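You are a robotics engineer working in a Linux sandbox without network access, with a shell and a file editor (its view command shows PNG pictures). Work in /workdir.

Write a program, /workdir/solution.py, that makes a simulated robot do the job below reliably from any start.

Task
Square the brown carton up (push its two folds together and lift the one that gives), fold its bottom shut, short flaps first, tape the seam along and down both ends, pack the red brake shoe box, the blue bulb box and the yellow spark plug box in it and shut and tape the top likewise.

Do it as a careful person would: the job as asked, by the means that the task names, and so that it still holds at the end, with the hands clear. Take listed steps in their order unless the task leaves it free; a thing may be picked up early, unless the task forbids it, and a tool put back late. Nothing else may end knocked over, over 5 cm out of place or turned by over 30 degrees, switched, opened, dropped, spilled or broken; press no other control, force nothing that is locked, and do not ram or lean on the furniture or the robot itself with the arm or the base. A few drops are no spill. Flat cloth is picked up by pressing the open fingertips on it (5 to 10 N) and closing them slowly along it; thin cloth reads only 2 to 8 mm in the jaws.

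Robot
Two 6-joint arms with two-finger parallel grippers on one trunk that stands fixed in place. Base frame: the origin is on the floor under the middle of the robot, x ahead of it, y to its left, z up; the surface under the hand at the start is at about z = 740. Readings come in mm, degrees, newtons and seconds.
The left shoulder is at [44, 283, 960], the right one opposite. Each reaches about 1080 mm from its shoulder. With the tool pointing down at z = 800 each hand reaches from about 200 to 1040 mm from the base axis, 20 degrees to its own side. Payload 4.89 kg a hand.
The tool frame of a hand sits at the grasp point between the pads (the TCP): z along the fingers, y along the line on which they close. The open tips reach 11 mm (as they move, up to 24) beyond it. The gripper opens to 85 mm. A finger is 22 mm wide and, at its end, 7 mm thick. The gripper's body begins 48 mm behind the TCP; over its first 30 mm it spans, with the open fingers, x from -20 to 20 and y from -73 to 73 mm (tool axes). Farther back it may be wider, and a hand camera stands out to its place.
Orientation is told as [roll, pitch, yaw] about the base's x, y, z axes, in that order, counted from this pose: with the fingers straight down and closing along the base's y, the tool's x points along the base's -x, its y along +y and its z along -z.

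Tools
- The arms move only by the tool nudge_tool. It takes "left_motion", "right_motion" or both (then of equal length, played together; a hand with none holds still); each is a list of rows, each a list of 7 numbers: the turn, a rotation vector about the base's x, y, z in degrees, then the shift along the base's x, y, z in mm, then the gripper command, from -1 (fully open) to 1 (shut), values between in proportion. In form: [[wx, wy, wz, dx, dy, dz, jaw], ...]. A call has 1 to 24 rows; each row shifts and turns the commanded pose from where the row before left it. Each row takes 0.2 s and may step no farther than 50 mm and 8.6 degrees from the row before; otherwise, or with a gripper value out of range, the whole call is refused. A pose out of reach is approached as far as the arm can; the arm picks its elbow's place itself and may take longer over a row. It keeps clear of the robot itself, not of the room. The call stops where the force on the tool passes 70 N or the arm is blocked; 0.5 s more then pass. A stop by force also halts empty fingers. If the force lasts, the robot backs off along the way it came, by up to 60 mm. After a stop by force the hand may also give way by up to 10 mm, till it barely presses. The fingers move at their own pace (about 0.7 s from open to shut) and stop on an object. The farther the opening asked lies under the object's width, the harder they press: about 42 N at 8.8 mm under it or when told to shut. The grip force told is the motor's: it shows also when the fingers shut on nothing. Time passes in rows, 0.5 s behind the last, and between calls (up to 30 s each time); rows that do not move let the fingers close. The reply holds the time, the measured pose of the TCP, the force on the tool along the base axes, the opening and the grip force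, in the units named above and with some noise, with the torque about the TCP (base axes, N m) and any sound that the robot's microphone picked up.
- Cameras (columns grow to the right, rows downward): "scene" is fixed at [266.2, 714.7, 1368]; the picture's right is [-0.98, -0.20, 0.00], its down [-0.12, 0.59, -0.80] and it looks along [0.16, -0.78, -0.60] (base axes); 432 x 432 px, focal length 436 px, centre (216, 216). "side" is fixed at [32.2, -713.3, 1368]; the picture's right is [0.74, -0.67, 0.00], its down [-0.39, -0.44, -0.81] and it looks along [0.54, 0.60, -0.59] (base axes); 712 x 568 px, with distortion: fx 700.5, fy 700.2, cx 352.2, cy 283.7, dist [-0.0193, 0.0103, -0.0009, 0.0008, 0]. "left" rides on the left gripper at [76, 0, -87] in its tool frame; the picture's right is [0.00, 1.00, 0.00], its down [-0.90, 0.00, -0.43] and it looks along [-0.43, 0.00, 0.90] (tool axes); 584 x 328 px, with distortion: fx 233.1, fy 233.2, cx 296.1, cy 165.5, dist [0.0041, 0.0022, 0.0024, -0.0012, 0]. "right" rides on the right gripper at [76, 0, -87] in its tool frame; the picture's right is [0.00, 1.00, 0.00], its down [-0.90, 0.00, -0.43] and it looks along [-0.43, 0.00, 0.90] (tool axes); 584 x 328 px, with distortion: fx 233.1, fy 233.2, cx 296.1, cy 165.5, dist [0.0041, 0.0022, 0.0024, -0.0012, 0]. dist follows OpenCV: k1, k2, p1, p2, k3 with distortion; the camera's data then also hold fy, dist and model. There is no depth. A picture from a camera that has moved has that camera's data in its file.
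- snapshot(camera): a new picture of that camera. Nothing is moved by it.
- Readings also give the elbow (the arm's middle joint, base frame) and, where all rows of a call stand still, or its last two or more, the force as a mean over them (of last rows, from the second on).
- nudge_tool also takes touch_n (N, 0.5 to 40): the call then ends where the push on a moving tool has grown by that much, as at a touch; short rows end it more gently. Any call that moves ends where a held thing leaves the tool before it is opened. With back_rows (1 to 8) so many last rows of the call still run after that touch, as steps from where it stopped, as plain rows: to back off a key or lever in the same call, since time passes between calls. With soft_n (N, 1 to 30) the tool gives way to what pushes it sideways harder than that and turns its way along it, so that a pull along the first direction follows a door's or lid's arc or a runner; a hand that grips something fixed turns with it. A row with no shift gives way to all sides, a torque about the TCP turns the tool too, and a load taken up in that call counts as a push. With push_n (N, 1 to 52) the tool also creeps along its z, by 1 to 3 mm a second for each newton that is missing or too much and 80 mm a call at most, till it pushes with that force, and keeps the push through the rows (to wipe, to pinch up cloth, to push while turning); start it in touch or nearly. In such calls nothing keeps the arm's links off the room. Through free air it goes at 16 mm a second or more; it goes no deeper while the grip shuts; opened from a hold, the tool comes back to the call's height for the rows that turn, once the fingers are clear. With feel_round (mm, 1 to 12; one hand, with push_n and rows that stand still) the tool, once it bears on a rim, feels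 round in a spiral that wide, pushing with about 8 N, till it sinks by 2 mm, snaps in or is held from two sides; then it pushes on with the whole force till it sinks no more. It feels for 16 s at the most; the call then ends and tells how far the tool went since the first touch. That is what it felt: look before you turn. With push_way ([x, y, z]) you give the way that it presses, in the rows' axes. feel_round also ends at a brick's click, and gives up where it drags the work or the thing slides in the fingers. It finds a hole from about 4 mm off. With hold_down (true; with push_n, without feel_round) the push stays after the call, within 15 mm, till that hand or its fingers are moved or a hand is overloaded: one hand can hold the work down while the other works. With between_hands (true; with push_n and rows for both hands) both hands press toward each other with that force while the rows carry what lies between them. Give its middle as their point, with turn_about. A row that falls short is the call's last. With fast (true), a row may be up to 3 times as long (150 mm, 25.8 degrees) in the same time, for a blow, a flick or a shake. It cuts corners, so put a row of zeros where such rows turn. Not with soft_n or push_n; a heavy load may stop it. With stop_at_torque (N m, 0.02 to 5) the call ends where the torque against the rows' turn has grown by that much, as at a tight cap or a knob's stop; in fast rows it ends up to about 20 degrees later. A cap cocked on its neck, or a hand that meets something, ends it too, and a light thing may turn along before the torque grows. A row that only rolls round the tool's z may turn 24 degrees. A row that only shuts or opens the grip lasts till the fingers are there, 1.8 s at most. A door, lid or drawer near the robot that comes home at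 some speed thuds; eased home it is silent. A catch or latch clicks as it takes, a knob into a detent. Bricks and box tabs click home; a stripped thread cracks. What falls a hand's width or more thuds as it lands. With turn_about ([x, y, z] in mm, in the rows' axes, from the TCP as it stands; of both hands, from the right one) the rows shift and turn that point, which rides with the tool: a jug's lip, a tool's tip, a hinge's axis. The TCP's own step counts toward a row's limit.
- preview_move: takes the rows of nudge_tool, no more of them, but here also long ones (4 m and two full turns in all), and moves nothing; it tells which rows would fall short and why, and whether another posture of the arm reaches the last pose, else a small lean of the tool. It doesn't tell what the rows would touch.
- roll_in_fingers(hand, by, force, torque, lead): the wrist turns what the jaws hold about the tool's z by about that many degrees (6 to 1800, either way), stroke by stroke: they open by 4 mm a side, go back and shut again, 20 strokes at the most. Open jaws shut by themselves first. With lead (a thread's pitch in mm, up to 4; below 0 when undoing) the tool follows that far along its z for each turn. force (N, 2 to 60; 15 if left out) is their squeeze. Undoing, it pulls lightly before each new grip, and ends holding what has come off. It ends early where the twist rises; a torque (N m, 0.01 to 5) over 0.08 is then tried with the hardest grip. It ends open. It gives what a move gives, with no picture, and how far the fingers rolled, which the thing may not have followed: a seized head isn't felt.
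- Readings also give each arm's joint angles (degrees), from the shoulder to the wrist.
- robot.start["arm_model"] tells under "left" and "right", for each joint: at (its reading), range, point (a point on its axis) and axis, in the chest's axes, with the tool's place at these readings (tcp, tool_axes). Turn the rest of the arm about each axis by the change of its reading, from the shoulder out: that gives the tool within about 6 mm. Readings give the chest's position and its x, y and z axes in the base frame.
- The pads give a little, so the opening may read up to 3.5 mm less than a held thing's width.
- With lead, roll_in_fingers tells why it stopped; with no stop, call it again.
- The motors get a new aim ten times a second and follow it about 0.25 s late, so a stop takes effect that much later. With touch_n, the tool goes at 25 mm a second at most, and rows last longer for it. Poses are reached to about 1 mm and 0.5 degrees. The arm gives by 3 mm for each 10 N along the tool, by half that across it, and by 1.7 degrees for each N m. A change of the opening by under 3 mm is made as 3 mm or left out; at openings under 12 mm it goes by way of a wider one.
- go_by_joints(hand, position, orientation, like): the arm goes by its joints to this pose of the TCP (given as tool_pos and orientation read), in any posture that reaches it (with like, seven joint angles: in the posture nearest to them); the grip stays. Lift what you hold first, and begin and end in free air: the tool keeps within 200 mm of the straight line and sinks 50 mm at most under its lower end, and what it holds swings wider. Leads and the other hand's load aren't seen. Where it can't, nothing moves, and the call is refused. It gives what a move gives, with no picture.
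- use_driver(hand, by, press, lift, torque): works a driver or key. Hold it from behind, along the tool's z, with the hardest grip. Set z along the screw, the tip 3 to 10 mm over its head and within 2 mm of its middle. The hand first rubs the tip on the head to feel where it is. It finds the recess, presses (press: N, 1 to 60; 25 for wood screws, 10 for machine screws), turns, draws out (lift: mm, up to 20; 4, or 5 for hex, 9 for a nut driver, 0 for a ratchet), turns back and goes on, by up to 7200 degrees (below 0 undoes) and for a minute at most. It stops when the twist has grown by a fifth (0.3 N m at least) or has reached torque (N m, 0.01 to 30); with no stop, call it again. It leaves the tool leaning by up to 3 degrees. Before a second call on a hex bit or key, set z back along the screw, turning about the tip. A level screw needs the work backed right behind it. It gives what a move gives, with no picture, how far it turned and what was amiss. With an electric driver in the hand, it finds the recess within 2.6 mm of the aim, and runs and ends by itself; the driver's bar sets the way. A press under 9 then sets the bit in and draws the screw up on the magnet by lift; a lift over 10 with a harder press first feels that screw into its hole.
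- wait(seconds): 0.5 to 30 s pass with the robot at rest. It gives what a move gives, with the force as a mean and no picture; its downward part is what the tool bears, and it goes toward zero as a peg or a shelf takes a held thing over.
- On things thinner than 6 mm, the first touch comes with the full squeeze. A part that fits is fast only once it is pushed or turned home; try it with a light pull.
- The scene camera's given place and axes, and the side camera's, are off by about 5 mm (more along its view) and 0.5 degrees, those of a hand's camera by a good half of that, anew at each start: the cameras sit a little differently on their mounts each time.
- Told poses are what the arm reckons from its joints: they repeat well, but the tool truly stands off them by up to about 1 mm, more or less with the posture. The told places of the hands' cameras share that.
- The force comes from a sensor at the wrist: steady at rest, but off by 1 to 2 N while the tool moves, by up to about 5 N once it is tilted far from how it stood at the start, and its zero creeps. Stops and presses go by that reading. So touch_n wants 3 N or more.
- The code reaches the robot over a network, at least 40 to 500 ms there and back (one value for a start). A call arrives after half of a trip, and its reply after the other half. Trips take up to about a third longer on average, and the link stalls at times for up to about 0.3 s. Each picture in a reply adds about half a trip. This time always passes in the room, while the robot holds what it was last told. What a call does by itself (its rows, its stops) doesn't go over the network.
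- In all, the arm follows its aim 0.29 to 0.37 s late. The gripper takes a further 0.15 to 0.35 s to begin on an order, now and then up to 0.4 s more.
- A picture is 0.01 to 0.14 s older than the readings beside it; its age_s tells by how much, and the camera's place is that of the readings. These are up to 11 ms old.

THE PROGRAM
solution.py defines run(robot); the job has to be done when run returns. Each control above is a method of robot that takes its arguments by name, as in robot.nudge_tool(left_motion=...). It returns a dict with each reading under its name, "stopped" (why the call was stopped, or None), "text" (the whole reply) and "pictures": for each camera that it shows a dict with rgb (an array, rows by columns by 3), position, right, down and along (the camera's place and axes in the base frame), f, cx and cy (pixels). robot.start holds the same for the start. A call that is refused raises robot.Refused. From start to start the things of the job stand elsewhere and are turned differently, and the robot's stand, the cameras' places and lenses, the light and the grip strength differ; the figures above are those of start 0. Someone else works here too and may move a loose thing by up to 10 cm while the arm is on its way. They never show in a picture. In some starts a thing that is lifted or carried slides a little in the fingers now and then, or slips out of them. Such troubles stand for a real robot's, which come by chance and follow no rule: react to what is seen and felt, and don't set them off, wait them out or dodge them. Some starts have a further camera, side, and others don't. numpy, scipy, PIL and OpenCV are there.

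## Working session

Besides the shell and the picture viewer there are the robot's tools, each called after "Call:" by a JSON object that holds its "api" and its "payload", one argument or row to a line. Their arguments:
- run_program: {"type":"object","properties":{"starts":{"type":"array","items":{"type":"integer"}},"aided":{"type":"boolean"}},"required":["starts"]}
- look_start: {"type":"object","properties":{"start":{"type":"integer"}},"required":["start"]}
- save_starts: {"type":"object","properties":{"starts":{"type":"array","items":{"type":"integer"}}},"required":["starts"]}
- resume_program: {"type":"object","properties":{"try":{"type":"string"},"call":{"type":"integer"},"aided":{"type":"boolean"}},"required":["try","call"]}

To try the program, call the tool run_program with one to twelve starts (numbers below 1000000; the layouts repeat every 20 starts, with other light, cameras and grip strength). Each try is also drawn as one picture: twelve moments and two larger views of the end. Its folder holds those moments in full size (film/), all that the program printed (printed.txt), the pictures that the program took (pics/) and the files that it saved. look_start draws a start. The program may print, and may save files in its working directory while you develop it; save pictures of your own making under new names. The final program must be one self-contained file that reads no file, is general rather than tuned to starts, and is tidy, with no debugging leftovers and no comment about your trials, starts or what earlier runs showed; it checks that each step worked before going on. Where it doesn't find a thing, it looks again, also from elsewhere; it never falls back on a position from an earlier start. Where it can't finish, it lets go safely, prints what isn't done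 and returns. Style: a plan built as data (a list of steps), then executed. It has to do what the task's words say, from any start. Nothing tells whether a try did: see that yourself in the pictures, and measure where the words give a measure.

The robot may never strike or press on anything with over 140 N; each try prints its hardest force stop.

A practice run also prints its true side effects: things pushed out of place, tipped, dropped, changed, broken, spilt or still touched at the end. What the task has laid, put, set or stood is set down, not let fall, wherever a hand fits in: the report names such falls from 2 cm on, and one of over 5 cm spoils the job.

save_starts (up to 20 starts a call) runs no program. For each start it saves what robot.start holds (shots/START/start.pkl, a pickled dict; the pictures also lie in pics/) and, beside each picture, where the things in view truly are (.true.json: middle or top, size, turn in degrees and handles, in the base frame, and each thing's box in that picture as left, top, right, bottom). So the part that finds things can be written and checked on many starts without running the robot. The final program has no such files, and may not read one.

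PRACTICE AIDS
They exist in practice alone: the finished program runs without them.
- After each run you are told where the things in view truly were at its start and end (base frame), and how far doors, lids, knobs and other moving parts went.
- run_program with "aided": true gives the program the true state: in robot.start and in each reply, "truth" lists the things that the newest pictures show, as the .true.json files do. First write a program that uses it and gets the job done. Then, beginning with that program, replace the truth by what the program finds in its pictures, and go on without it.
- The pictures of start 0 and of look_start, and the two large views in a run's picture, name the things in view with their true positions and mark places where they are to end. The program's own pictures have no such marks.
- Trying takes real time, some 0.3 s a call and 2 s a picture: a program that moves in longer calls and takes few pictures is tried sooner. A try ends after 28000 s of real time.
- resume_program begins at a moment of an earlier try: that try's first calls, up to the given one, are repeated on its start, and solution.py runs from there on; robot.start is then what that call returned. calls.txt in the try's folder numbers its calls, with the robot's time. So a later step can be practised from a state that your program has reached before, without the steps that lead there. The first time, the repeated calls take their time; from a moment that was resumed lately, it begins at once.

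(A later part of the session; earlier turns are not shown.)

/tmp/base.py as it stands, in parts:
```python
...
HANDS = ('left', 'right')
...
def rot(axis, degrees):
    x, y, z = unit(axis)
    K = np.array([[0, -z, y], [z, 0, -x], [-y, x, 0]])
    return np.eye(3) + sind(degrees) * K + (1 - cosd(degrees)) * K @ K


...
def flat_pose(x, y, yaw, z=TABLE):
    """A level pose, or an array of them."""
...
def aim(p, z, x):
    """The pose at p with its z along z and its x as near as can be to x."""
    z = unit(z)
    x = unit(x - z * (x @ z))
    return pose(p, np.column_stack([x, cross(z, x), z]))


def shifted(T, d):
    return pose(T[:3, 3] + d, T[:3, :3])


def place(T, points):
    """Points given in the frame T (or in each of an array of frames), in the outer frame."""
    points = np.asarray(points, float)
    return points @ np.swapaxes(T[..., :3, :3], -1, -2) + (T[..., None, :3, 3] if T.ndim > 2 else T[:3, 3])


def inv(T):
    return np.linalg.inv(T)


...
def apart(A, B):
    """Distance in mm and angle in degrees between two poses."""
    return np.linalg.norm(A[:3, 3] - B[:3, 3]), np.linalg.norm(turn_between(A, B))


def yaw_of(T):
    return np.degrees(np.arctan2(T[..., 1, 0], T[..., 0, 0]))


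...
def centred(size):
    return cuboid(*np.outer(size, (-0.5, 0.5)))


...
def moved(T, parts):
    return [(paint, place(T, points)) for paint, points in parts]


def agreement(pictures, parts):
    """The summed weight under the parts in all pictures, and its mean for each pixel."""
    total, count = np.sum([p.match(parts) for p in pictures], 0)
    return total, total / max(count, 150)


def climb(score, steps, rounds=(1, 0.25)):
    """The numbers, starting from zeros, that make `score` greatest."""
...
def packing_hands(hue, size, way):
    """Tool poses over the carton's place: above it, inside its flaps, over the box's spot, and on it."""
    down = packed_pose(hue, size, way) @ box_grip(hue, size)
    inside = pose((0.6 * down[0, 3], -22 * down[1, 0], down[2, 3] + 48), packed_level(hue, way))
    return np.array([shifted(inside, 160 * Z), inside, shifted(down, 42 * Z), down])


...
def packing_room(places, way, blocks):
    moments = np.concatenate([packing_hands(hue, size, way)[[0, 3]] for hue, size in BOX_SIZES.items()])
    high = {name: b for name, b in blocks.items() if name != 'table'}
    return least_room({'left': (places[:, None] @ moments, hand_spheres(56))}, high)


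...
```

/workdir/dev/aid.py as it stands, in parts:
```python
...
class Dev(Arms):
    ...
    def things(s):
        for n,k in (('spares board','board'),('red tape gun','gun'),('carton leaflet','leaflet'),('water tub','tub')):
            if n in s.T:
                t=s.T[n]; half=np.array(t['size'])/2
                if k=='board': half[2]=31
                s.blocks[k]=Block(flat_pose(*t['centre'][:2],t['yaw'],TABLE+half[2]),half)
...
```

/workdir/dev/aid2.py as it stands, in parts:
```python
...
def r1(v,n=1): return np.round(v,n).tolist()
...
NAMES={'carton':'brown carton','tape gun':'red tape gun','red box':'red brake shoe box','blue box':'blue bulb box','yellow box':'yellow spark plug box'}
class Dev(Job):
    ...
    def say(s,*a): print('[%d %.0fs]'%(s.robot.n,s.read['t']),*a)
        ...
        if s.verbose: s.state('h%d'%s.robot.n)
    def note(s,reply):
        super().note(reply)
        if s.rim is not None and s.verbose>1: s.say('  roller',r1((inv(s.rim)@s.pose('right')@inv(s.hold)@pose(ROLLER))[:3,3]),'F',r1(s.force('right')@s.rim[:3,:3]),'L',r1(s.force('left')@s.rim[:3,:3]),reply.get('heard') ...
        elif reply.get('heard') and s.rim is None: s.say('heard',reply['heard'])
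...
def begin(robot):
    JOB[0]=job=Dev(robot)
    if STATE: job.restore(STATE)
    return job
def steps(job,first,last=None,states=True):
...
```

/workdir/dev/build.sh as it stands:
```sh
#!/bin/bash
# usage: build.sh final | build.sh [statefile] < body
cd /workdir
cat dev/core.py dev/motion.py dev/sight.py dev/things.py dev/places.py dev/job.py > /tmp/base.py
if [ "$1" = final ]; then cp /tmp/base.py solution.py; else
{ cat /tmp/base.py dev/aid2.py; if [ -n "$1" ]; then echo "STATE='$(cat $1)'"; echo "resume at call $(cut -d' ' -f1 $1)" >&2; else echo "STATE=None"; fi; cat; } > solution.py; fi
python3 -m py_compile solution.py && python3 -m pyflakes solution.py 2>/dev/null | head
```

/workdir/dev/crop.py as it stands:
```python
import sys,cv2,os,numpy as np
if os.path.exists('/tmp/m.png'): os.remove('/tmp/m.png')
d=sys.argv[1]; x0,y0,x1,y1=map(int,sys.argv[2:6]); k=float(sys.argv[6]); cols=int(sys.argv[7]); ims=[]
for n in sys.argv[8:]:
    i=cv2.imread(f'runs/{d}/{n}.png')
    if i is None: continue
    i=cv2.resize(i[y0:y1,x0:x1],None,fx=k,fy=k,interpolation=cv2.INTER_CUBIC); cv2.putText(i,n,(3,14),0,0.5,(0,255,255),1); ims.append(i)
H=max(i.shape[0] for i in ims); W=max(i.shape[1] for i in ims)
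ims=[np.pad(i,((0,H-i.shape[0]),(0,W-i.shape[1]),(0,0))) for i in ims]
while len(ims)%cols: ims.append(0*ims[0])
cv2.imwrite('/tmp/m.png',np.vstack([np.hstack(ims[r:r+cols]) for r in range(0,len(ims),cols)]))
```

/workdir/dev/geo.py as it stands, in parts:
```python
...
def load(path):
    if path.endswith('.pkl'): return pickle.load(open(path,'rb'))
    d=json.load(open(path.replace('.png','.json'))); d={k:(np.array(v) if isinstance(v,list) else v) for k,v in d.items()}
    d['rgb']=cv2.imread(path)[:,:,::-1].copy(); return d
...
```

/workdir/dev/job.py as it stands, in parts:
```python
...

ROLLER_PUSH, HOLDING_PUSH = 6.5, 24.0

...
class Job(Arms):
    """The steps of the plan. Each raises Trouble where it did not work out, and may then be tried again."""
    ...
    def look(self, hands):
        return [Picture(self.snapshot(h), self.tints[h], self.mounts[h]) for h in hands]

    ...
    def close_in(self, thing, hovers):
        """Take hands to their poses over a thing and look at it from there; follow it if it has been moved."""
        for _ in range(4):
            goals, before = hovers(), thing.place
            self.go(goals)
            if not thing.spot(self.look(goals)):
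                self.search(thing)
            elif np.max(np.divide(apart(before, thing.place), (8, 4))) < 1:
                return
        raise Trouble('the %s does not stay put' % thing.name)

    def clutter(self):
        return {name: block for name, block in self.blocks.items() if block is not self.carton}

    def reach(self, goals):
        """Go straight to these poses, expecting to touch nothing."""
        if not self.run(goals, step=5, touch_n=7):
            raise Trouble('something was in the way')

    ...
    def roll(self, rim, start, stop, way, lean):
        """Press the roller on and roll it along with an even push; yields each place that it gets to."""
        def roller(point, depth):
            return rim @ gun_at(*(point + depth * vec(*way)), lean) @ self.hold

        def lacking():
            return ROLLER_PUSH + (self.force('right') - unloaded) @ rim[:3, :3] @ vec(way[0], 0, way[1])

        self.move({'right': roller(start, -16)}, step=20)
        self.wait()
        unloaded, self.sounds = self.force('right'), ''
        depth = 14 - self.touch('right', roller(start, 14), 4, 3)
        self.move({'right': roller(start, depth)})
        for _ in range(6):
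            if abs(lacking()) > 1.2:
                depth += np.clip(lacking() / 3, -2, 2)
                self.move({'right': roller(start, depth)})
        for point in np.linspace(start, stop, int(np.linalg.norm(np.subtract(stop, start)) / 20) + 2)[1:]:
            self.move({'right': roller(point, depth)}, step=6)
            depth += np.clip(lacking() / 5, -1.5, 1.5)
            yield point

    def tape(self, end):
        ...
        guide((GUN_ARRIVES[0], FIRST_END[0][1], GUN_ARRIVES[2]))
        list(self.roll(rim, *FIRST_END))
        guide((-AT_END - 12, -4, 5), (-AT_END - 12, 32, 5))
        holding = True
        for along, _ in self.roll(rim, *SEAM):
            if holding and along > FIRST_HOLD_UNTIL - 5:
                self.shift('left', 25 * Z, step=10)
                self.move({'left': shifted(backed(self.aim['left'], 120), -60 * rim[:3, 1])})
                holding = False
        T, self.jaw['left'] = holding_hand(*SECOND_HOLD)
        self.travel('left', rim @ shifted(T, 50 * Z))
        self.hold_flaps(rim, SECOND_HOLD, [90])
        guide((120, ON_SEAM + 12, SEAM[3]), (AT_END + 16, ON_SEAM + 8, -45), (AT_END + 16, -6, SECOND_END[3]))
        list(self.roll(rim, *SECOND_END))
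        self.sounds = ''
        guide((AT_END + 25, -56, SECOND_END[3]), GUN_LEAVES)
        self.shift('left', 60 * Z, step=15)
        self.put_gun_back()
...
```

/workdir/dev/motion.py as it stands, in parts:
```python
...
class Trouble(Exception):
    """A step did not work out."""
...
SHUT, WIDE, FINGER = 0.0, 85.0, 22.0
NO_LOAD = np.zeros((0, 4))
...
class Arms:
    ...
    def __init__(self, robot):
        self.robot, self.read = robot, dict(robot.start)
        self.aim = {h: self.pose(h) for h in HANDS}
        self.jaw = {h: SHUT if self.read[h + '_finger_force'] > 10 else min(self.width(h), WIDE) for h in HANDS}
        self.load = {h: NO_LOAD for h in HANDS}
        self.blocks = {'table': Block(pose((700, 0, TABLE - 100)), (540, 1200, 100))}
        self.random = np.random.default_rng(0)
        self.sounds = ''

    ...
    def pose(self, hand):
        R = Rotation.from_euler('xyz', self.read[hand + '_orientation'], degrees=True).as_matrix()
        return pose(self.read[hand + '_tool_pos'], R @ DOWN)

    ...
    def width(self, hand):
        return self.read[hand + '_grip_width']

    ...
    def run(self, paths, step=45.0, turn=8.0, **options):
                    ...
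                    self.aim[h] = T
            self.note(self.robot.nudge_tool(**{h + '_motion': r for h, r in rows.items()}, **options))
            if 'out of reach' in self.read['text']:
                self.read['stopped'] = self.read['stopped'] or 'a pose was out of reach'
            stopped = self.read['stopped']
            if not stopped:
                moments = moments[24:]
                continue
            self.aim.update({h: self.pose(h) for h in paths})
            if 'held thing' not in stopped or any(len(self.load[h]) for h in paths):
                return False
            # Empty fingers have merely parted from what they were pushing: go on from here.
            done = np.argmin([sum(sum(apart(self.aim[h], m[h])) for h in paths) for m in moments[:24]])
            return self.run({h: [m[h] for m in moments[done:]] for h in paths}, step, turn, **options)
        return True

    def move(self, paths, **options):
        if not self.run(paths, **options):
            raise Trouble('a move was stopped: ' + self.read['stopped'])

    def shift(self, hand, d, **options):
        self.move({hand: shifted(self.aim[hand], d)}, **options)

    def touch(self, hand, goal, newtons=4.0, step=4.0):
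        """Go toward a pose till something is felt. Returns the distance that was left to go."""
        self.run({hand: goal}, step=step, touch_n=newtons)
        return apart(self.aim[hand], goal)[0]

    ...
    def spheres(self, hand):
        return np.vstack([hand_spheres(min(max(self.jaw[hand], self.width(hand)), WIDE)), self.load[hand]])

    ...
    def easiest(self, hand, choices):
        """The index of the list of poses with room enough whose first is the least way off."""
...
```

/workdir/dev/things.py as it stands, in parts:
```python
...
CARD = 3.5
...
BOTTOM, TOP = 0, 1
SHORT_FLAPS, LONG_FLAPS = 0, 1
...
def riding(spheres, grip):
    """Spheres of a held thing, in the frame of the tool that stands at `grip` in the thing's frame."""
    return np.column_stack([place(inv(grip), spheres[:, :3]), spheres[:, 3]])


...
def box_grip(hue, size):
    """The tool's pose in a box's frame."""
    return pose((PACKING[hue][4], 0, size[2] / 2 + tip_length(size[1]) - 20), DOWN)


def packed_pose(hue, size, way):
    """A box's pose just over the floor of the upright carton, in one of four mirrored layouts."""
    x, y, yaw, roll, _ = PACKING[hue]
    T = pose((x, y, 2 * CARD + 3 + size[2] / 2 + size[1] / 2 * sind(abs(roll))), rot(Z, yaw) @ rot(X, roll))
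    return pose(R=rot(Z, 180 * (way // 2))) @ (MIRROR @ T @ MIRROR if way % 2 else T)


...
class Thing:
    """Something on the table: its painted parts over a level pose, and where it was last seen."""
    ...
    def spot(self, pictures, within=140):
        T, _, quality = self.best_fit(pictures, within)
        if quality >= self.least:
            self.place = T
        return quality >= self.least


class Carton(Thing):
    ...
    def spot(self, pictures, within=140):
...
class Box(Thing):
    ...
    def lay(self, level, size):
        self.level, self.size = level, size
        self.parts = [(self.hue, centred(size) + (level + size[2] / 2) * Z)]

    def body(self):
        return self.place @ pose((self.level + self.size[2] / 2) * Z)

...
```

Call:
{"api": "resume_program", "payload": {
  "try": "040_start14",
  "call": 96,
  "aided": true
}}

```text
start 14: the program ran to its end; ended at 376 s after 92 calls; force stops 0; side effects: none; picture: runs/043_start14/film.png
truly, at the start (base frame, mm): brown carton middle [433.0, -199.0, 742.0], turned -92.0 degrees; red brake shoe box middle [424.0, 138.0, 776.0], turned 115.0 degrees; brown carton inside top [388.0, -197.0, 828.0], turned -92.0 degrees; blue bulb box middle [508.0, 170.0, 780.0], turned 111.0 degrees; yellow spark plug box middle [587.0, 201.0, 771.0], turned 108.0 degrees; spares board middle [508.0, 170.0, 749.0], turned 111.0 degrees; brown carton back top flap middle [520.0, -372.0, 752.0], turned to 0.0 degrees (shut 90.0, open 0.0); brown carton right top flap middle [515.0, -407.0, 745.0], turned to -0.0 degrees (shut 90.0, open 0.0); brown carton back wall middle [426.0, -368.0, 752.0], turned to 178.0 degrees (shut 90.0, open 0.0); brown carton right wall middle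 [425.0, -404.0, 745.0], turned to 2.0 degrees (shut 90.0, open 0.0); brown carton front top flap middle [526.0, -202.0, 742.0], turned to 0.0 degrees (shut 90.0, open 0.0); brown carton left top flap middle [524.0, -167.0, 749.0], turned to 0.0 degrees (shut 90.0, open 0.0); water tub middle [816.0, 250.0, 767.0], turned -90.0 degrees; brown carton left wall middle [434.0, -163.0, 749.0], turned to 2.0 degrees (shut 90.0, open 0.0); brown carton back bottom flap middle [333.0, -365.0, 752.0], turned to 0.0 degrees (shut 90.0, open 0.0); brown carton right bottom flap middle [335.0, -400.0, 745.0], turned to -0.0 degrees (shut 90.0, open 0.0)
truly, at the end (base frame, mm): brown carton middle [384.0, -150.0, 876.0], turned -125.0 degrees; red brake shoe box middle [424.0, 138.0, 776.0], turned 115.0 degrees; brown carton inside top [454.0, -200.0, 921.0], turned -125.0 degrees; blue bulb box middle [508.0, 170.0, 780.0], turned 111.0 degrees; yellow spark plug box middle [587.0, 201.0, 771.0], turned 108.0 degrees; brown carton front bottom flap middle [419.0, -175.0, 927.0], turned to 90.3 degrees (shut 90.0, open 0.0); brown carton back bottom flap middle [486.0, -230.0, 927.0], turned to 90.3 degrees (shut 90.0, open 0.0); red tape gun middle [442.0, -592.0, 769.0], turned 8.0 degrees; brown carton back wall middle [522.0, -255.0, 876.0], turned to 92.2 degrees (shut 90.0, open 0.0); brown carton right bottom flap middle [408.0, -268.0, 923.0], turned to 90.0 degrees (shut 90.0, open 0.0); brown carton left top flap middle [523.0, -103.0, 787.0], turned to -0.0 degrees (shut 90.0, open 0.0); brown carton right wall middle [382.0, -302.0, 876.0], turned to 87.8 degrees (shut 90.0, open 0.0); brown carton back top flap middle [521.0, -255.0, 783.0], turned to 1.6 degrees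 (shut 90.0, open 0.0); brown carton right top flap middle [382.0, -302.0, 787.0], turned to -0.0 degrees (shut 90.0, open 0.0); yellow duster middle [659.0, -793.0, 762.0], its own corners [[718.0, -770.0, 745.0], [765.0, -834.0, 757.0], [609.0, -735.0, 783.0], [654.0, -703.0, 741.0]], 20% lying open; spares board middle [508.0, 170.0, 749.0], turned 111.0 degrees
truly, parts that move: brown carton back top flap turns from 90 (shut) to 0 (open) degrees: 0 at the start, 0 to 2.7 on the way, 1.6 at the end; brown carton right top flap turns from 90 (shut) to 0 (open) degrees: -0 at the start, -0 to -0 on the way, -0 at the end; brown carton back wall turns from 90 (shut) to 0 (open) degrees: 178 at the start, 90.1 to 178 on the way, 92.2 at the end; brown carton right wall turns from 90 (shut) to 0 (open) degrees: 2 at the start, 2 to 89.9 on the way, 87.8 at the end; brown carton front top flap turns from 90 (shut) to 0 (open) degrees: 0 at the start, -1.1 to 0.9 on the way, -0 at the end; brown carton left top flap turns from 90 (shut) to 0 (open) degrees: 0 at the start, 0 to 0 on the way, -0 at the end; brown carton left wall turns from 90 (shut) to 0 (open) degrees: 2 at the start, 2 to 89.9 on the way, 87.8 at the end; brown carton back bottom flap turns from 90 (shut) to 0 (open) degrees: 0 at the start, 0 to 90.3 on the way, 90.3 at the end
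, 2.7] None
[148 306s]   roller [-79.7, -0.2, 17.5] F [1.8, -6.4, 0.4] L [-0.0, 2.2, 2.3] None
[149 308s]   roller [-59.0, -0.1, 18.0] F [2.1, -5.6, -3.1] L [0.1, 2.3, 2.3] None
[150 310s]   roller [-40.6, -0.1, 17.6] F [1.7, -6.1, 0.9] L [-0.1, 2.4, 2.3] rip
[151 312s]   roller [-21.6, -0.1, 17.4] F [1.1, -6.6, 5.2] L [-0.0, 2.4, 2.5] rip
[152 313s]   roller [-2.0, 0.9, 17.3] F [1.3, -6.1, 5.0] L [-0.0, 2.2, 2.3] rip
[153 315s]   roller [19.3, 0.3, 17.4] F [1.5, -6.0, 1.9] L [0.2, 2.3, 2.3] rip
[154 317s]   roller [37.7, 0.5, 17.5] F [1.4, -6.0, 5.2] L [-0.1, 2.2, 2.4] None
[155 319s]   roller [58.4, -0.0, 17.5] F [1.7, -5.7, 1.5] L [0.0, 2.4, 2.7] rip
[156 321s]   roller [77.5, 0.0, 17.3] F [1.8, -5.9, 4.5] L [0.1, 2.3, 2.5] None
[157 322s]   roller [97.0, -0.2, 17.3] F [1.3, -6.1, 5.3] L [-0.2, 2.5, 2.4] rip
[158 324s]   roller [117.9, 0.0, 17.4] F [1.2, -5.8, 1.9] L [-0.2, 2.0, 2.6] rip
[158 324s] rolled [-99.0, -0.0, 17.0] [118.0, 0.0, 17.0] 10
[159 324s] r158 [382.0, -149.0, 876.0] -125.0 90  bw92 lw88 rw88 bbf90 lbf90 rbf90 fbf90 ltf0 rtf0 ftf1
[162 332s] held [0.6, 1.2, -3.0]
[163 332s] h162 [384.0, -151.0, 876.0] -125.0 90  bw92 lw88 rw88 bbf90 lbf90 rbf90 fbf90 btf2 ltf0 ftf-1
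[165 338s]   roller [152.3, -0.9, -2.4] F [2.5, -6.1, -3.1] L [0.1, -1.8, 23.1] None
[166 340s]   roller [152.3, -0.9, -2.4] F [2.7, -6.7, -3.0] L [-0.1, -1.7, 22.9] None
[167 342s]   roller [136.7, -0.7, -2.5] F [2.6, -6.6, -3.3] L [-0.1, -1.6, 22.7] rip
[168 343s]   roller [137.2, -0.2, -5.1] F [3.0, -6.1, -3.1] L [0.1, -1.4, 23.1] None
[169 344s]   roller [136.7, 0.5, -6.1] F [5.9, -6.5, -2.2] L [0.0, -1.6, 22.9] None
[170 346s]   roller [136.6, 0.4, -7.2] F [7.0, -6.6, -3.5] L [0.2, -1.2, 23.0] None
[171 347s]   roller [136.5, 0.3, -7.3] F [8.4, -6.1, -3.1] L [-0.4, -1.8, 22.7] None
[172 348s]   roller [136.1, -0.1, -24.0] F [7.9, -5.9, -2.5] L [-0.4, -1.4, 22.9] rip
[173 350s]   roller [135.8, 0.0, -40.8] F [9.4, -6.7, -3.1] L [-0.5, -1.7, 22.9] rip
[174 351s]   roller [135.9, 0.2, -58.2] F [9.2, -6.7, -1.8] L [-0.7, -1.8, 22.9] None
[174 351s] rolled [136.0, -0.0, -24.0] [136.0, 0.0, -58.0] 3
[175 351s] r174 [385.0, -151.0, 876.0] -125.0 90  bw92 lw88 rw88 bbf90 lbf90 rbf90 fbf90 btf3 ltf0 ftf-1
[176 356s] heard snap
[182 366s] gun in hand [-4.5, -2.0] [3.61, 2.0] true [-4.0, -4.1, 0.6] w 22.0
[187 374s]   fit tape gun (351, -621, 7) q0.80 n10040 err [-0.4, 0.5] -0.5
[188 374s] s5 [384.0, -150.0, 876.0] -125.0 90  bw92 lw88 rw88 bbf90 lbf90 rbf90 fbf90 btf2 ltf0 ftf0
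```

```bash
cd /workdir; head -40 runs/043_start14/printed.txt | cut -c1-200;  python3 dev/crop.py 043_start14 230 150 470 380 2 3 $(cd runs/043_start14; ls h1*.png r1*.png s5.png | sed 's/.png//')
```

```text
[96 218s] == 5 tape the bottom
[98 222s]   fit carton (452, -204, -125) q0.92 n26716 err [-2.3, -0.2] 2.6
[105 236s] held [0.3, 0.1, -2.4]
[106 236s] h105 [382.0, -150.0, 876.0] -125.0 90  bw92 lw88 rw88 bbf90 lbf90 rbf90 fbf90 btf1 ltf0 rtf0 ftf1
[109 240s]   fit carton (451, -203, -126) q0.79 n26358 err [-1.3, -0.5] -0.9
[111 246s]   fit tape gun (348, -622, 8) q0.80 n10305 err [-1.7, 0.9] -0.2
[115 252s] gun in hand [0.0, 0.0] [3.61, 2.0] true [-0.2, -1.7, 1.1] w 22.0
[117 256s] gun in hand [-1.4, 1.0] [3.61, 2.0] true [-1.7, -2.6, 1.1] w 22.0
[121 265s] gun in hand [-1.7, 2.0] [3.61, 2.0] true [-1.6, -2.5, 0.8] w 22.0
[123 269s]   roller [-151.0, -1.5, -55.9] F [2.4, -5.4, -2.8] L [0.7, 1.8, 23.0] None
[124 270s]   roller [-150.9, -1.6, -56.1] F [2.0, -5.5, -2.8] L [2.0, 2.7, 23.2] None
[125 273s]   roller [-134.6, -0.5, -57.0] F [1.3, -5.5, -2.5] L [0.4, 2.3, 23.3] None
[126 274s]   roller [-134.6, -0.4, -55.9] F [-1.6, -5.8, -2.6] L [0.3, 2.0, 23.1] None
[127 275s]   roller [-133.9, -0.7, -56.5] F [-2.0, -4.9, -2.2] L [0.6, 2.0, 23.2] None
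[128 276s]   roller [-133.8, -0.7, -56.5] F [-1.9, -5.2, -2.1] L [0.8, 2.1, 23.5] None
[129 277s]   roller [-133.2, -0.5, -56.5] F [-2.6, -5.3, -2.0] L [0.9, 2.0, 23.4] None
[130 279s]   roller [-132.6, -0.7, -56.4] F [-2.8, -5.6, -3.1] L [0.6, 1.9, 23.4] None
[131 280s]   roller [-132.6, -0.7, -56.3] F [-2.7, -5.3, -2.8] L [0.6, 2.4, 23.2] None
[132 281s]   roller [-131.9, -0.8, -56.5] F [-3.3, -5.5, -1.8] L [0.6, 2.2, 23.7] None
[133 282s]   roller [-131.7, 0.1, -39.6] F [-2.4, -5.3, -3.8] L [0.8, 2.1, 23.0] rip
[134 284s]   roller [-131.6, -0.2, -21.9] F [-2.7, -4.8, -3.0] L [0.8, 2.0, 23.1] rip
[135 286s]   roller [-131.0, -0.2, -4.5] F [-2.6, -4.9, -3.3] L [1.4, 2.2, 23.2] rip
[135 286s] rolled [-132.0, 0.0, -40.0] [-131.0, -0.0, -4.0] 3
[136 286s] r135 [383.0, -150.0, 876.0] -125.0 90  bw92 lw88 rw88 bbf90 lbf90 rbf90 fbf90 btf1 rtf0 ftf1
[138 290s]   roller [-113.1, -0.3, 31.4] F [1.8, -5.5, -2.9] L [1.3, 2.9, 23.3] None
[139 292s]   roller [-113.8, -0.3, 31.4] F [2.1, -5.4, -2.7] L [2.4, 2.8, 23.5] None
[140 294s]   roller [-114.1, 0.1, 17.8] F [1.9, -5.3, -2.3] L [2.0, 2.7, 23.4] rip
[141 295s]   roller [-116.4, 0.2, 18.2] F [1.9, -5.9, -2.7] L [2.0, 2.7, 23.3] None
[142 296s]   roller [-116.7, -0.6, 17.2] F [2.6, -5.1, 1.2] L [2.2, 3.2, 23.5] None
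[143 298s]   roller [-116.7, -0.5, 17.2] F [2.7, -5.2, 4.1] L [1.7, 2.7, 23.2] None
[144 299s]   roller [-99.2, -0.3, 17.5] F [1.0, -5.5, 5.1] L [1.6, 2.8, 23.4] rip
[145 301s]   roller [-79.7, -0.2, 17.3] F [1.1, -5.8, 4.9] L [1.4, 2.9, 23.4] rip
[146 303s]   roller [-80.1, -0.2, 17.5] F [1.8, -5.4, -1.9] L [-0.8, 2.4, 2.6] None
[147 304s]   roller [-80.2, -0.4, 17.6] F [1.7, -5.4, -2.3] L [0.0, 2.4, 2.7] None
[148 306s]   roller [-79.7, -0.2, 17.5] F [1.8, -6.4, 0.4] L [-0.0, 2.2, 2.3] None
[149 308s]   roller [-59.0, -0.1, 18.0] F [2.1, -5.6, -3.1] L [0.1, 2.3, 2.3] None
[150 310s]   roller [-40.6, -0.1, 17.6] F [1.7, -6.1, 0.9] L [-0.1, 2.4, 2.3] rip
[151 312s]   roller [-21.6, -0.1, 17.4] F [1.1, -6.6, 5.2] L [-0.0, 2.4, 2.5] rip
[152 313s]   roller [-2.0, 0.9, 17.3] F [1.3, -6.1, 5.0] L [-0.0, 2.2, 2.3] rip
[153 315s]   roller [19.3, 0.3, 17.4] F [1.5, -6.0, 1.9] L [0.2, 2.3, 2.3] rip
```

View /tmp/m.png

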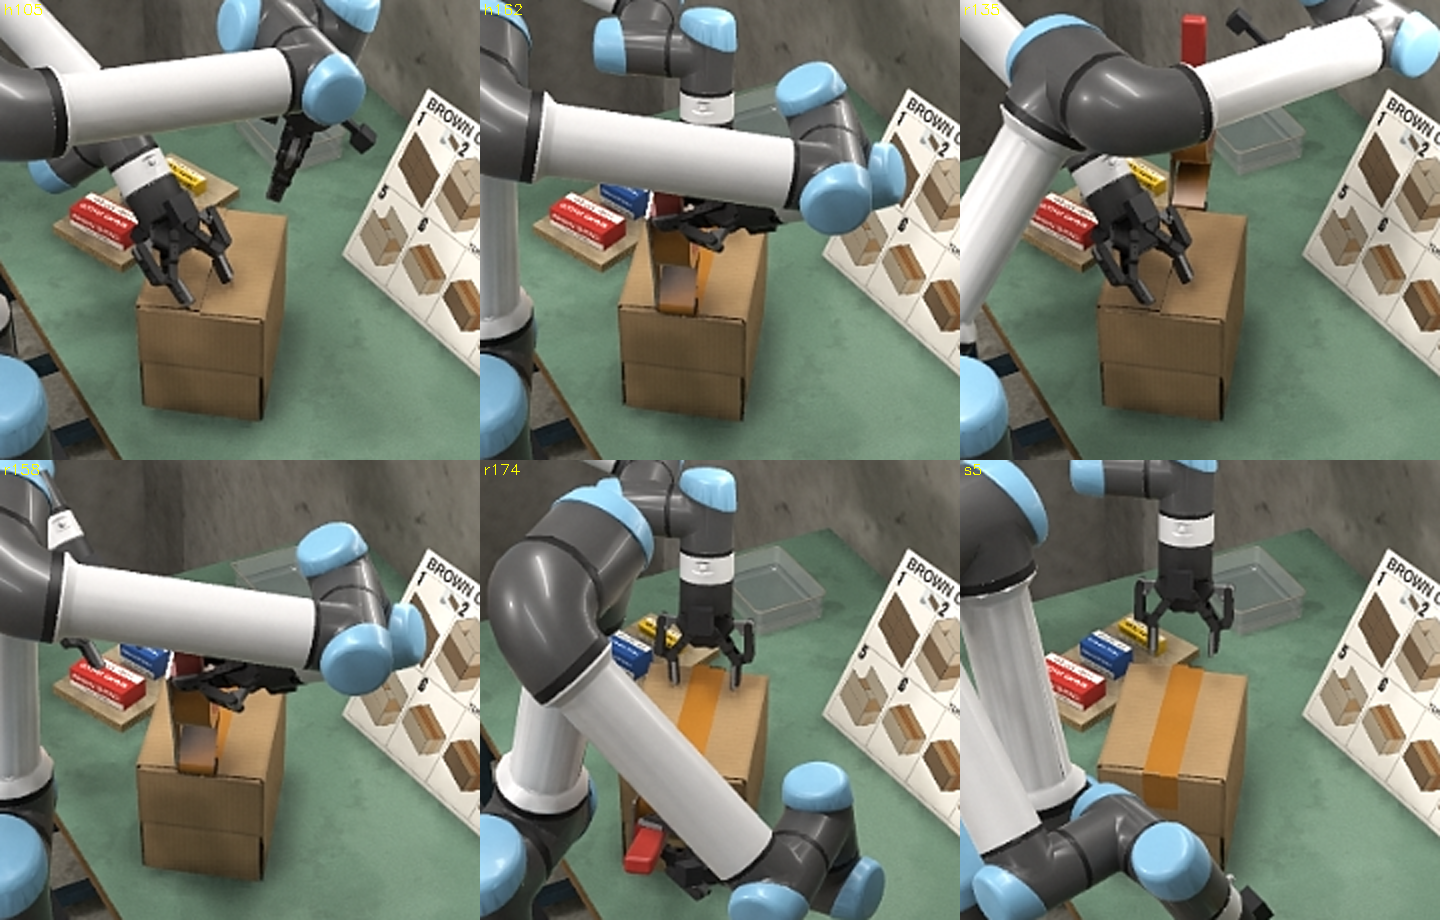

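```bash
cd /workdir
python3 - <<'E'
p='dev/motion.py'; s=open(p).read()
s=s.replace("""            self.aim.update({h: self.pose(h) for h in paths})
            if 'held""","""            self.aim = {h: self.pose(h) for h in HANDS}
            if 'held""")
open(p,'w').write(s)
p='dev/job.py'; s=open(p).read()
s=s.replace("if not thing.spot(self.look(goals)):","if not thing.spot(self.look(HANDS if thing is self.carton else goals)):")
s=s.replace("""            self.move({'right': roller(point, depth)}, step=6)
            depth += np.clip(lacking() / 5, -1.5, 1.5)""","""            self.move({'right': roller(point, depth)}, step=6)
            depth += np.clip(lacking() / 7, -1.5, 1.5)""")
s=s.replace("ROLLER_PUSH, HOLDING_PUSH = 6.5, 24.0","ROLLER_PUSH, HOLDING_PUSH = 7.0, 24.0")
s=s.replace("""                holding = False
""","""                holding = False
""")
a=s.index("PLAN =")
s=s[:a].rstrip()+'''

    # ------------------------------------------------------------ the boxes

    def take_box(self, box):
        def grips():
            return [box.body() @ pose(R=rot(Z, a)) @ box_grip(box.hue, box.size) for a in (0, 180)]

        def grip():
            return grips()[self.easiest('left', [[shifted(T, 90 * Z)] for T in grips()])]

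        self.jaw['left'] = min(box.size[1] + 26, WIDE)
        self.close_in(box, lambda: {'left': shifted(grip(), 90 * Z)})
        goal = min(grips(), key=lambda T: apart(T, self.aim['left'])[1])
        self.move({'left': shifted(goal, 40 * Z)})
        self.reach({'left': goal})
        self.grip('left', box.size[1] - 9)
        if abs(self.width('left') - box.size[1]) > 5:
            raise Trouble('the %s was not caught' % box.name)
        self.load['left'] = riding(box.spheres(), box_grip(box.hue, box.size))
        del self.blocks[box.name]
        self.shift('left', 90 * Z, step=15)

    def check_box(self, box):
        """The tool's pose in the held box's frame, as its camera sees it."""
        pictures, grip = self.look(['left']), box_grip(box.hue, box.size)

        def hold(p):
            return pose(grip[:3, 3] + (p[1], 0, p[2]), rot(Y, p[0]) @ grip[:3, :3])

        def seen(p):
            return agreement(pictures, moved(self.pose('left') @ inv(hold(p)), [(box.hue, centred(box.size))]))

        p = climb(lambda p: seen(p)[0], (5, 5, 5), (1, 0.3))
        self.slid = p, seen(p)
        return hold(p)

    def pack(self, hue):
        box, carton = self.boxes[hue], self.carton
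        if self.way is None:
            self.way = max(range(4), key=lambda way: packing_room(carton.place[None], way, self.clutter()))
        self.take_box(box)
        self.check_box(box)

        def hands():
            return carton.place @ packing_hands(hue, box.size, self.way)

        self.close_in(carton, lambda: {'left': hands()[0]})
        self.check_box(box)
        above, inside, over, down = hands()
        self.move({'left': [inside, over, shifted(down, 8 * Z)]}, step=15)
        self.touch('left', shifted(down, -8 * Z), 3, 3)
        self.load['left'] = NO_LOAD
        self.grip('left', box.size[1] + 8)
        self.move({'left': [over, inside, above]}, step=20)
        body = carton.place @ packed_pose(hue, box.size, self.way)
        box.place = flat_pose(*body[:2, 3], yaw_of(body))
        box.lay(2 * CARD, box.size)
        if not Thing.spot(box, self.look(['left']), 40):
            raise Trouble('the %s is not in the carton' % box.name)


PLAN = [('look over the table', Job.survey),
        ('square the carton up', Job.square),
        ('stand it bottom up', Job.stand, BOTTOM),
        ('fold the short bottom flaps', Job.fold, BOTTOM, SHORT_FLAPS),
        ('fold the long bottom flaps', Job.fold, BOTTOM, LONG_FLAPS),
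        ('tape the bottom', Job.tape, BOTTOM),
        ('stand it upright', Job.stand, TOP),
        ('pack the red brake shoe box', Job.pack, 'red'),
        ('pack the blue bulb box', Job.pack, 'blue'),
        ('pack the yellow spark plug box', Job.pack, 'yellow'),
        ('fold the short top flaps', Job.fold, TOP, SHORT_FLAPS),
        ('fold the long top flaps', Job.fold, TOP, LONG_FLAPS),
        ('tape the top', Job.tape, TOP)]
'''
open(p,'w').write(s)
p='dev/things.py'; s=open(p).read()
s=s.replace("""    def body(self):""","""    def spheres(self):
        radius = np.hypot(*self.size[1:]) / 2
        return np.array([(x, 0, 0, radius) for x in np.linspace(-1, 1, 3) * (self.size[0] - radius) / 2])

    def body(self):""")
open(p,'w').write(s)
p='dev/aid2.py'; s=open(p).read()
s=s.replace("    def note(s","""    def check_box(s,box):
        r=super().check_box(box); t=s.T[NAMES[box.name]] if s.T else None
        s.say('box in hand',r1(s.slid[0]),r1(s.slid[1],2),'w',s.width('left'),t and ('true',r1(place(box_grip(box.hue,box.size)@inv(s.pose('left')),t['centre'])),t['tilt'])); return r
    def note(s""")
open(p,'w').write(s)
E
dev/build.sh runs/043_start14/state6.txt <<'E'
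def run(robot):
    job=begin(robot); job.verbose=1; steps(job,6)
E
```

```text
resume at call 188
```

Call:
{"api": "resume_program", "payload": {
  "try": "043_start14",
  "call": 188,
  "aided": true
}}

```text
start 14: the program ran to its end; ended at 644 s after 143 calls; force stops 1, the hardest at 82 N; side effects: spares carton back top is still touched; spares carton front top is still touched; picture: runs/044_start14/film.png
truly, at the start (base frame, mm): brown carton middle [433.0, -199.0, 742.0], turned -92.0 degrees; red brake shoe box middle [424.0, 138.0, 776.0], turned 115.0 degrees; brown carton inside top [388.0, -197.0, 828.0], turned -92.0 degrees; blue bulb box middle [508.0, 170.0, 780.0], turned 111.0 degrees; yellow spark plug box middle [587.0, 201.0, 771.0], turned 108.0 degrees; spares board middle [508.0, 170.0, 749.0], turned 111.0 degrees; brown carton back top flap middle [520.0, -372.0, 752.0], turned to 0.0 degrees (shut 90.0, open 0.0); brown carton right top flap middle [515.0, -407.0, 745.0], turned to -0.0 degrees (shut 90.0, open 0.0); brown carton back wall middle [426.0, -368.0, 752.0], turned to 178.0 degrees (shut 90.0, open 0.0); brown carton right wall middle [425.0, -404.0, 745.0], turned to 2.0 degrees (shut 90.0, open 0.0); brown carton front top flap middle [526.0, -202.0, 742.0], turned to 0.0 degrees (shut 90.0, open 0.0); brown carton left top flap middle [524.0, -167.0, 749.0], turned to 0.0 degrees (shut 90.0, open 0.0); water tub middle [816.0, 250.0, 767.0], turned -90.0 degrees; brown carton left wall middle [434.0, -163.0, 749.0], turned to 2.0 degrees (shut 90.0, open 0.0); brown carton back bottom flap middle [333.0, -365.0, 752.0], turned to 0.0 degrees (shut 90.0, open 0.0); brown carton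 right bottom flap middle [335.0, -400.0, 745.0], turned to -0.0 degrees (shut 90.0, open 0.0)
truly, at the end (base frame, mm): brown carton middle [523.0, -256.0, 792.0], turned -127.0 degrees; red brake shoe box middle [495.0, -169.0, 765.0], turned 106.0 degrees; brown carton back top flap middle [390.0, -155.0, 886.0], turned to 7.9 degrees (shut 90.0, open 0.0); brown carton front top flap middle [519.0, -253.0, 886.0], turned to 7.9 degrees (shut 90.0, open 0.0); brown carton back wall middle [385.0, -151.0, 792.0], turned to 90.1 degrees (shut 90.0, open 0.0); brown carton right top flap middle [406.0, -268.0, 852.0], turned to 72.7 degrees (shut 90.0, open 0.0); brown carton left top flap middle [503.0, -140.0, 852.0], turned to 72.7 degrees (shut 90.0, open 0.0); brown carton right wall middle [381.0, -301.0, 792.0], turned to 89.9 degrees (shut 90.0, open 0.0); brown carton left wall middle [528.0, -107.0, 792.0], turned to 89.9 degrees (shut 90.0, open 0.0); brown carton left bottom flap middle [502.0, -141.0, 745.0], turned to 89.8 degrees (shut 90.0, open 0.0); carton leaflet middle [857.0, -274.0, 873.0], turned -84.0 degrees; red tape gun middle [442.0, -592.0, 769.0], turned 8.0 degrees; spares board middle [508.0, 170.0, 749.0], turned 111.0 degrees
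truly, parts that move: brown carton back top flap turns from 90 (shut) to 0 (open) degrees: 0 at the start, 0 to 7.9 on the way, 7.9 at the end; brown carton right top flap turns from 90 (shut) to 0 (open) degrees: -0 at the start, -0 to 121.9 on the way, 72.7 at the end; brown carton back wall turns from 90 (shut) to 0 (open) degrees: 178 at the start, 90.1 to 178 on the way, 90.1 at the end; brown carton right wall turns from 90 (shut) to 0 (open) degrees: 2 at the start, 2 to 89.9 on the way, 89.9 at the end; brown carton front top flap turns from 90 (shut) to 0 (open) degrees: 0 at the start, -1.1 to 7.9 on the way, 7.9 at the end; brown carton left top flap turns from 90 (shut) to 0 (open) degrees: 0 at the start, 0 to 122 on the way, 72.7 at the end; brown carton left wall turns from 90 (shut) to 0 (open) degrees: 2 at the start, 2 to 89.9 on the way, 89.9 at the end; brown carton back bottom flap turns from 90 (shut) to 0 (open) degrees: 0 at the start, 0 to 90.3 on the way, 90 at the end
28) q0.56 n66198 err [1.9, -3.2] -0.4
[261 505s] box in hand [-0.9, 0.6, 1.6] [27057.26, 0.85] w 56.0 ('true', [-2.1, 0.1, -0.3], 0)
[266 518s]   fit red box (495, -170, 107) q0.66 n2915 err [-0.9, -0.8] 0.3
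[267 518s] s7 [523.0, -253.0, 792.0] -128.0 90  bw92 lw88 rw88 bbf90 lbf90 rbf90 fbf90 btf1 ltf0 rtf0 ftf0
[267 518s] == 8 pack the blue bulb box
[270 525s]   fit blue box (508, 167, 110) q0.84 n4976 err [0.1, -3.0] -0.6
[275 534s] box in hand [-0.2, 1.2, 2.1] [14032.12, 0.82] w 45.2 ('true', [-3.8, 0.1, -0.1], 0)
[280 541s]   fit carton (455, -203, -129) q0.61 n66326 err [2.6, -1.3] -1.5
[281 541s] box in hand [3.0, 5.9, -8.2] [15389.03, 0.75] w 45.2 ('true', [-3.1, 0.2, -0.3], 0)
[286 554s]   fit blue box (430, -263, 178) q0.80 n1980 err [1.1, -2.9] -0.3
[287 554s] s8 [523.0, -253.0, 792.0] -128.0 90  bw92 lw88 rw88 bbf90 rbf90 fbf90 btf1 ltf0 rtf0 ftf0
[287 554s] == 9 pack the yellow spark plug box
[290 561s]   fit yellow box (587, 199, 108) q0.82 n2782 err [0.4, -1.7] -0.2
[295 570s] box in hand [2.3, 1.3, -2.1] [6852.7, 0.73] w 27.9 ('true', [2.9, -0.7, -0.3], 0)
[300 577s]   fit carton (452, -202, 52) q0.66 n79978 err [-1.0, -0.4] -0.3
[301 577s] box in hand [-1.8, -0.8, -0.2] [7203.21, 0.83] w 27.9 ('true', [2.2, 0.1, 0.2], 0)
[306 590s]   fit yellow box (426, -180, 93) q0.75 n1135 err [-1.6, -1.5] 0.1
[307 590s] s9 [523.0, -253.0, 792.0] -128.0 90  bw92 lw88 rw88 bbf90 rbf90 fbf90 btf1 ltf0 rtf0 ftf0
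[307 590s] == 10 fold the short top flaps
[313 603s]   fit carton (453, -203, -127) q0.75 n57645 err [0.2, -0.9] 1.2
[321 624s]   fit carton (452, -202, 53) q0.77 n80982 err [-0.2, -0.5] 0.9
[322 624s] s10 [523.0, -254.0, 792.0] -128.0 90  bw92 lw88 rw88 bbf90 lbf90 rbf90 fbf90 btf1 ltf72 rtf72 ftf0
[322 624s] == 11 fold the long top flaps
[327 635s]   fit carton (452, -204, -128) q0.77 n64808 err [-0.1, -1.8] -0.1
[330 643s]    OFF {'left': [0.0, 0.0], 'right': [0.0, 0.0]} {'left': [50.0, 22.0, 0.0, 103.0, 139.0, 94.0, 12.0], 'right': [-2.0, 10.0, 0.0, 110.0, 109.0, 82.0, -145.0]} stopped in row 10 (left hand): the force on the tool passed its limit at 82 N (the readings are from after the stop); the commanded pose is now the measured one
[330 643s] TROUBLE a move was stopped: stopped in row 10 (left hand): the force on the tool passed its limit at 82 N (the readings are from after the stop); the commanded pose is now the measured one
[331 643s] trouble [523.0, -256.0, 792.0] -127.0 90  bw90 lw90 rw90 bbf90 lbf90 rbf90 fbf90 btf8 ltf73 rtf73 ftf8
```

```bash
cd /workdir; head -42 runs/044_start14/printed.txt | cut -c1-200;  python3 dev/crop.py 044_start14 200 130 500 380 1.6 4 $(cd runs/044_start14; ls -tr s[0-9]*.png trouble.png | sed 's/.png//')
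```

```text
[188 375s] == 6 stand it upright
[188 375s] carry (451, -203, -126) -180.0 -> (472, -239, -60) 0 -15.0
[194 386s]   fit carton (450, -200, -124) q0.74 n63230 err [-2.5, 2.6] 0.6
[197 393s] squeeze [22.0, 22.7]
[203 402s]   fit carton (473, -240, -60) q0.72 n62441 err [-2.4, -2.8] 0.6
[203 402s] carry (473, -240, -60) -180.0 -> (472, -239, -60) 90 -60.0
[207 412s]   fit carton (472, -240, -60) q0.78 n68142 err [-3.0, -2.8] 0.6
[210 418s] squeeze [26.6, 27.1]
[216 428s]   fit carton (471, -239, -59) q0.80 n69879 err [0.5, 0.2] 0.2
[216 428s] carry (471, -239, -59) -90.0 -> (472, -239, -60) 90.0 -60.0
[221 440s]   fit carton (469, -235, -59) q0.55 n45794 err [-1.9, 4.3] -0.4
[224 446s] squeeze [25.9, 25.0]
[230 455s]   fit carton (473, -237, -61) q0.59 n49943 err [1.0, 2.5] -1.0
[230 455s] carry (473, -237, -61) 0.0 -> (450, -200, -128) 0.0 -30.0
[235 466s]   fit carton (470, -241, -61) q0.60 n51002 err [-2.2, -2.4] -0.9
[238 472s] squeeze [24.7, 23.1]
[244 482s]   fit carton (449, -197, -127) q0.58 n48362 err [-3.6, 5.0] 0.9
[245 482s] s6 [523.0, -253.0, 792.0] -128.0 90  bw92 lw88 rw88 bbf90 lbf90 rbf90 fbf90 btf1 ltf0 rtf0 ftf0
[245 482s] == 7 pack the red brake shoe box
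[247 487s]   fit red box (424, 136, 115) q0.85 n9025 err [0.1, -2.1] -0.4
[252 495s] box in hand [-1.4, -0.3, 0.1] [27031.28, 0.84] w 56.0 ('true', [-1.6, 0.5, 0.4], 0)
[257 502s]   fit carton (454, -206, -128) q0.54 n62117 err [1.7, -3.5] -0.4
[260 505s]   fit carton (454, -205, -128) q0.56 n66198 err [1.9, -3.2] -0.4
[261 505s] box in hand [-0.9, 0.6, 1.6] [27057.26, 0.85] w 56.0 ('true', [-2.1, 0.1, -0.3], 0)
[266 518s]   fit red box (495, -170, 107) q0.66 n2915 err [-0.9, -0.8] 0.3
[267 518s] s7 [523.0, -253.0, 792.0] -128.0 90  bw92 lw88 rw88 bbf90 lbf90 rbf90 fbf90 btf1 ltf0 rtf0 ftf0
[267 518s] == 8 pack the blue bulb box
[270 525s]   fit blue box (508, 167, 110) q0.84 n4976 err [0.1, -3.0] -0.6
[275 534s] box in hand [-0.2, 1.2, 2.1] [14032.12, 0.82] w 45.2 ('true', [-3.8, 0.1, -0.1], 0)
[280 541s]   fit carton (455, -203, -129) q0.61 n66326 err [2.6, -1.3] -1.5
[281 541s] box in hand [3.0, 5.9, -8.2] [15389.03, 0.75] w 45.2 ('true', [-3.1, 0.2, -0.3], 0)
[286 554s]   fit blue box (430, -263, 178) q0.80 n1980 err [1.1, -2.9] -0.3
[287 554s] s8 [523.0, -253.0, 792.0] -128.0 90  bw92 lw88 rw88 bbf90 rbf90 fbf90 btf1 ltf0 rtf0 ftf0
[287 554s] == 9 pack the yellow spark plug box
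[290 561s]   fit yellow box (587, 199, 108) q0.82 n2782 err [0.4, -1.7] -0.2
[295 570s] box in hand [2.3, 1.3, -2.1] [6852.7, 0.73] w 27.9 ('true', [2.9, -0.7, -0.3], 0)
[300 577s]   fit carton (452, -202, 52) q0.66 n79978 err [-1.0, -0.4] -0.3
[301 577s] box in hand [-1.8, -0.8, -0.2] [7203.21, 0.83] w 27.9 ('true', [2.2, 0.1, 0.2], 0)
[306 590s]   fit yellow box (426, -180, 93) q0.75 n1135 err [-1.6, -1.5] 0.1
[307 590s] s9 [523.0, -253.0, 792.0] -128.0 90  bw92 lw88 rw88 bbf90 rbf90 fbf90 btf1 ltf0 rtf0 ftf0
[307 590s] == 10 fold the short top flaps
[313 603s]   fit carton (453, -203, -127) q0.75 n57645 err [0.2, -0.9] 1.2
```

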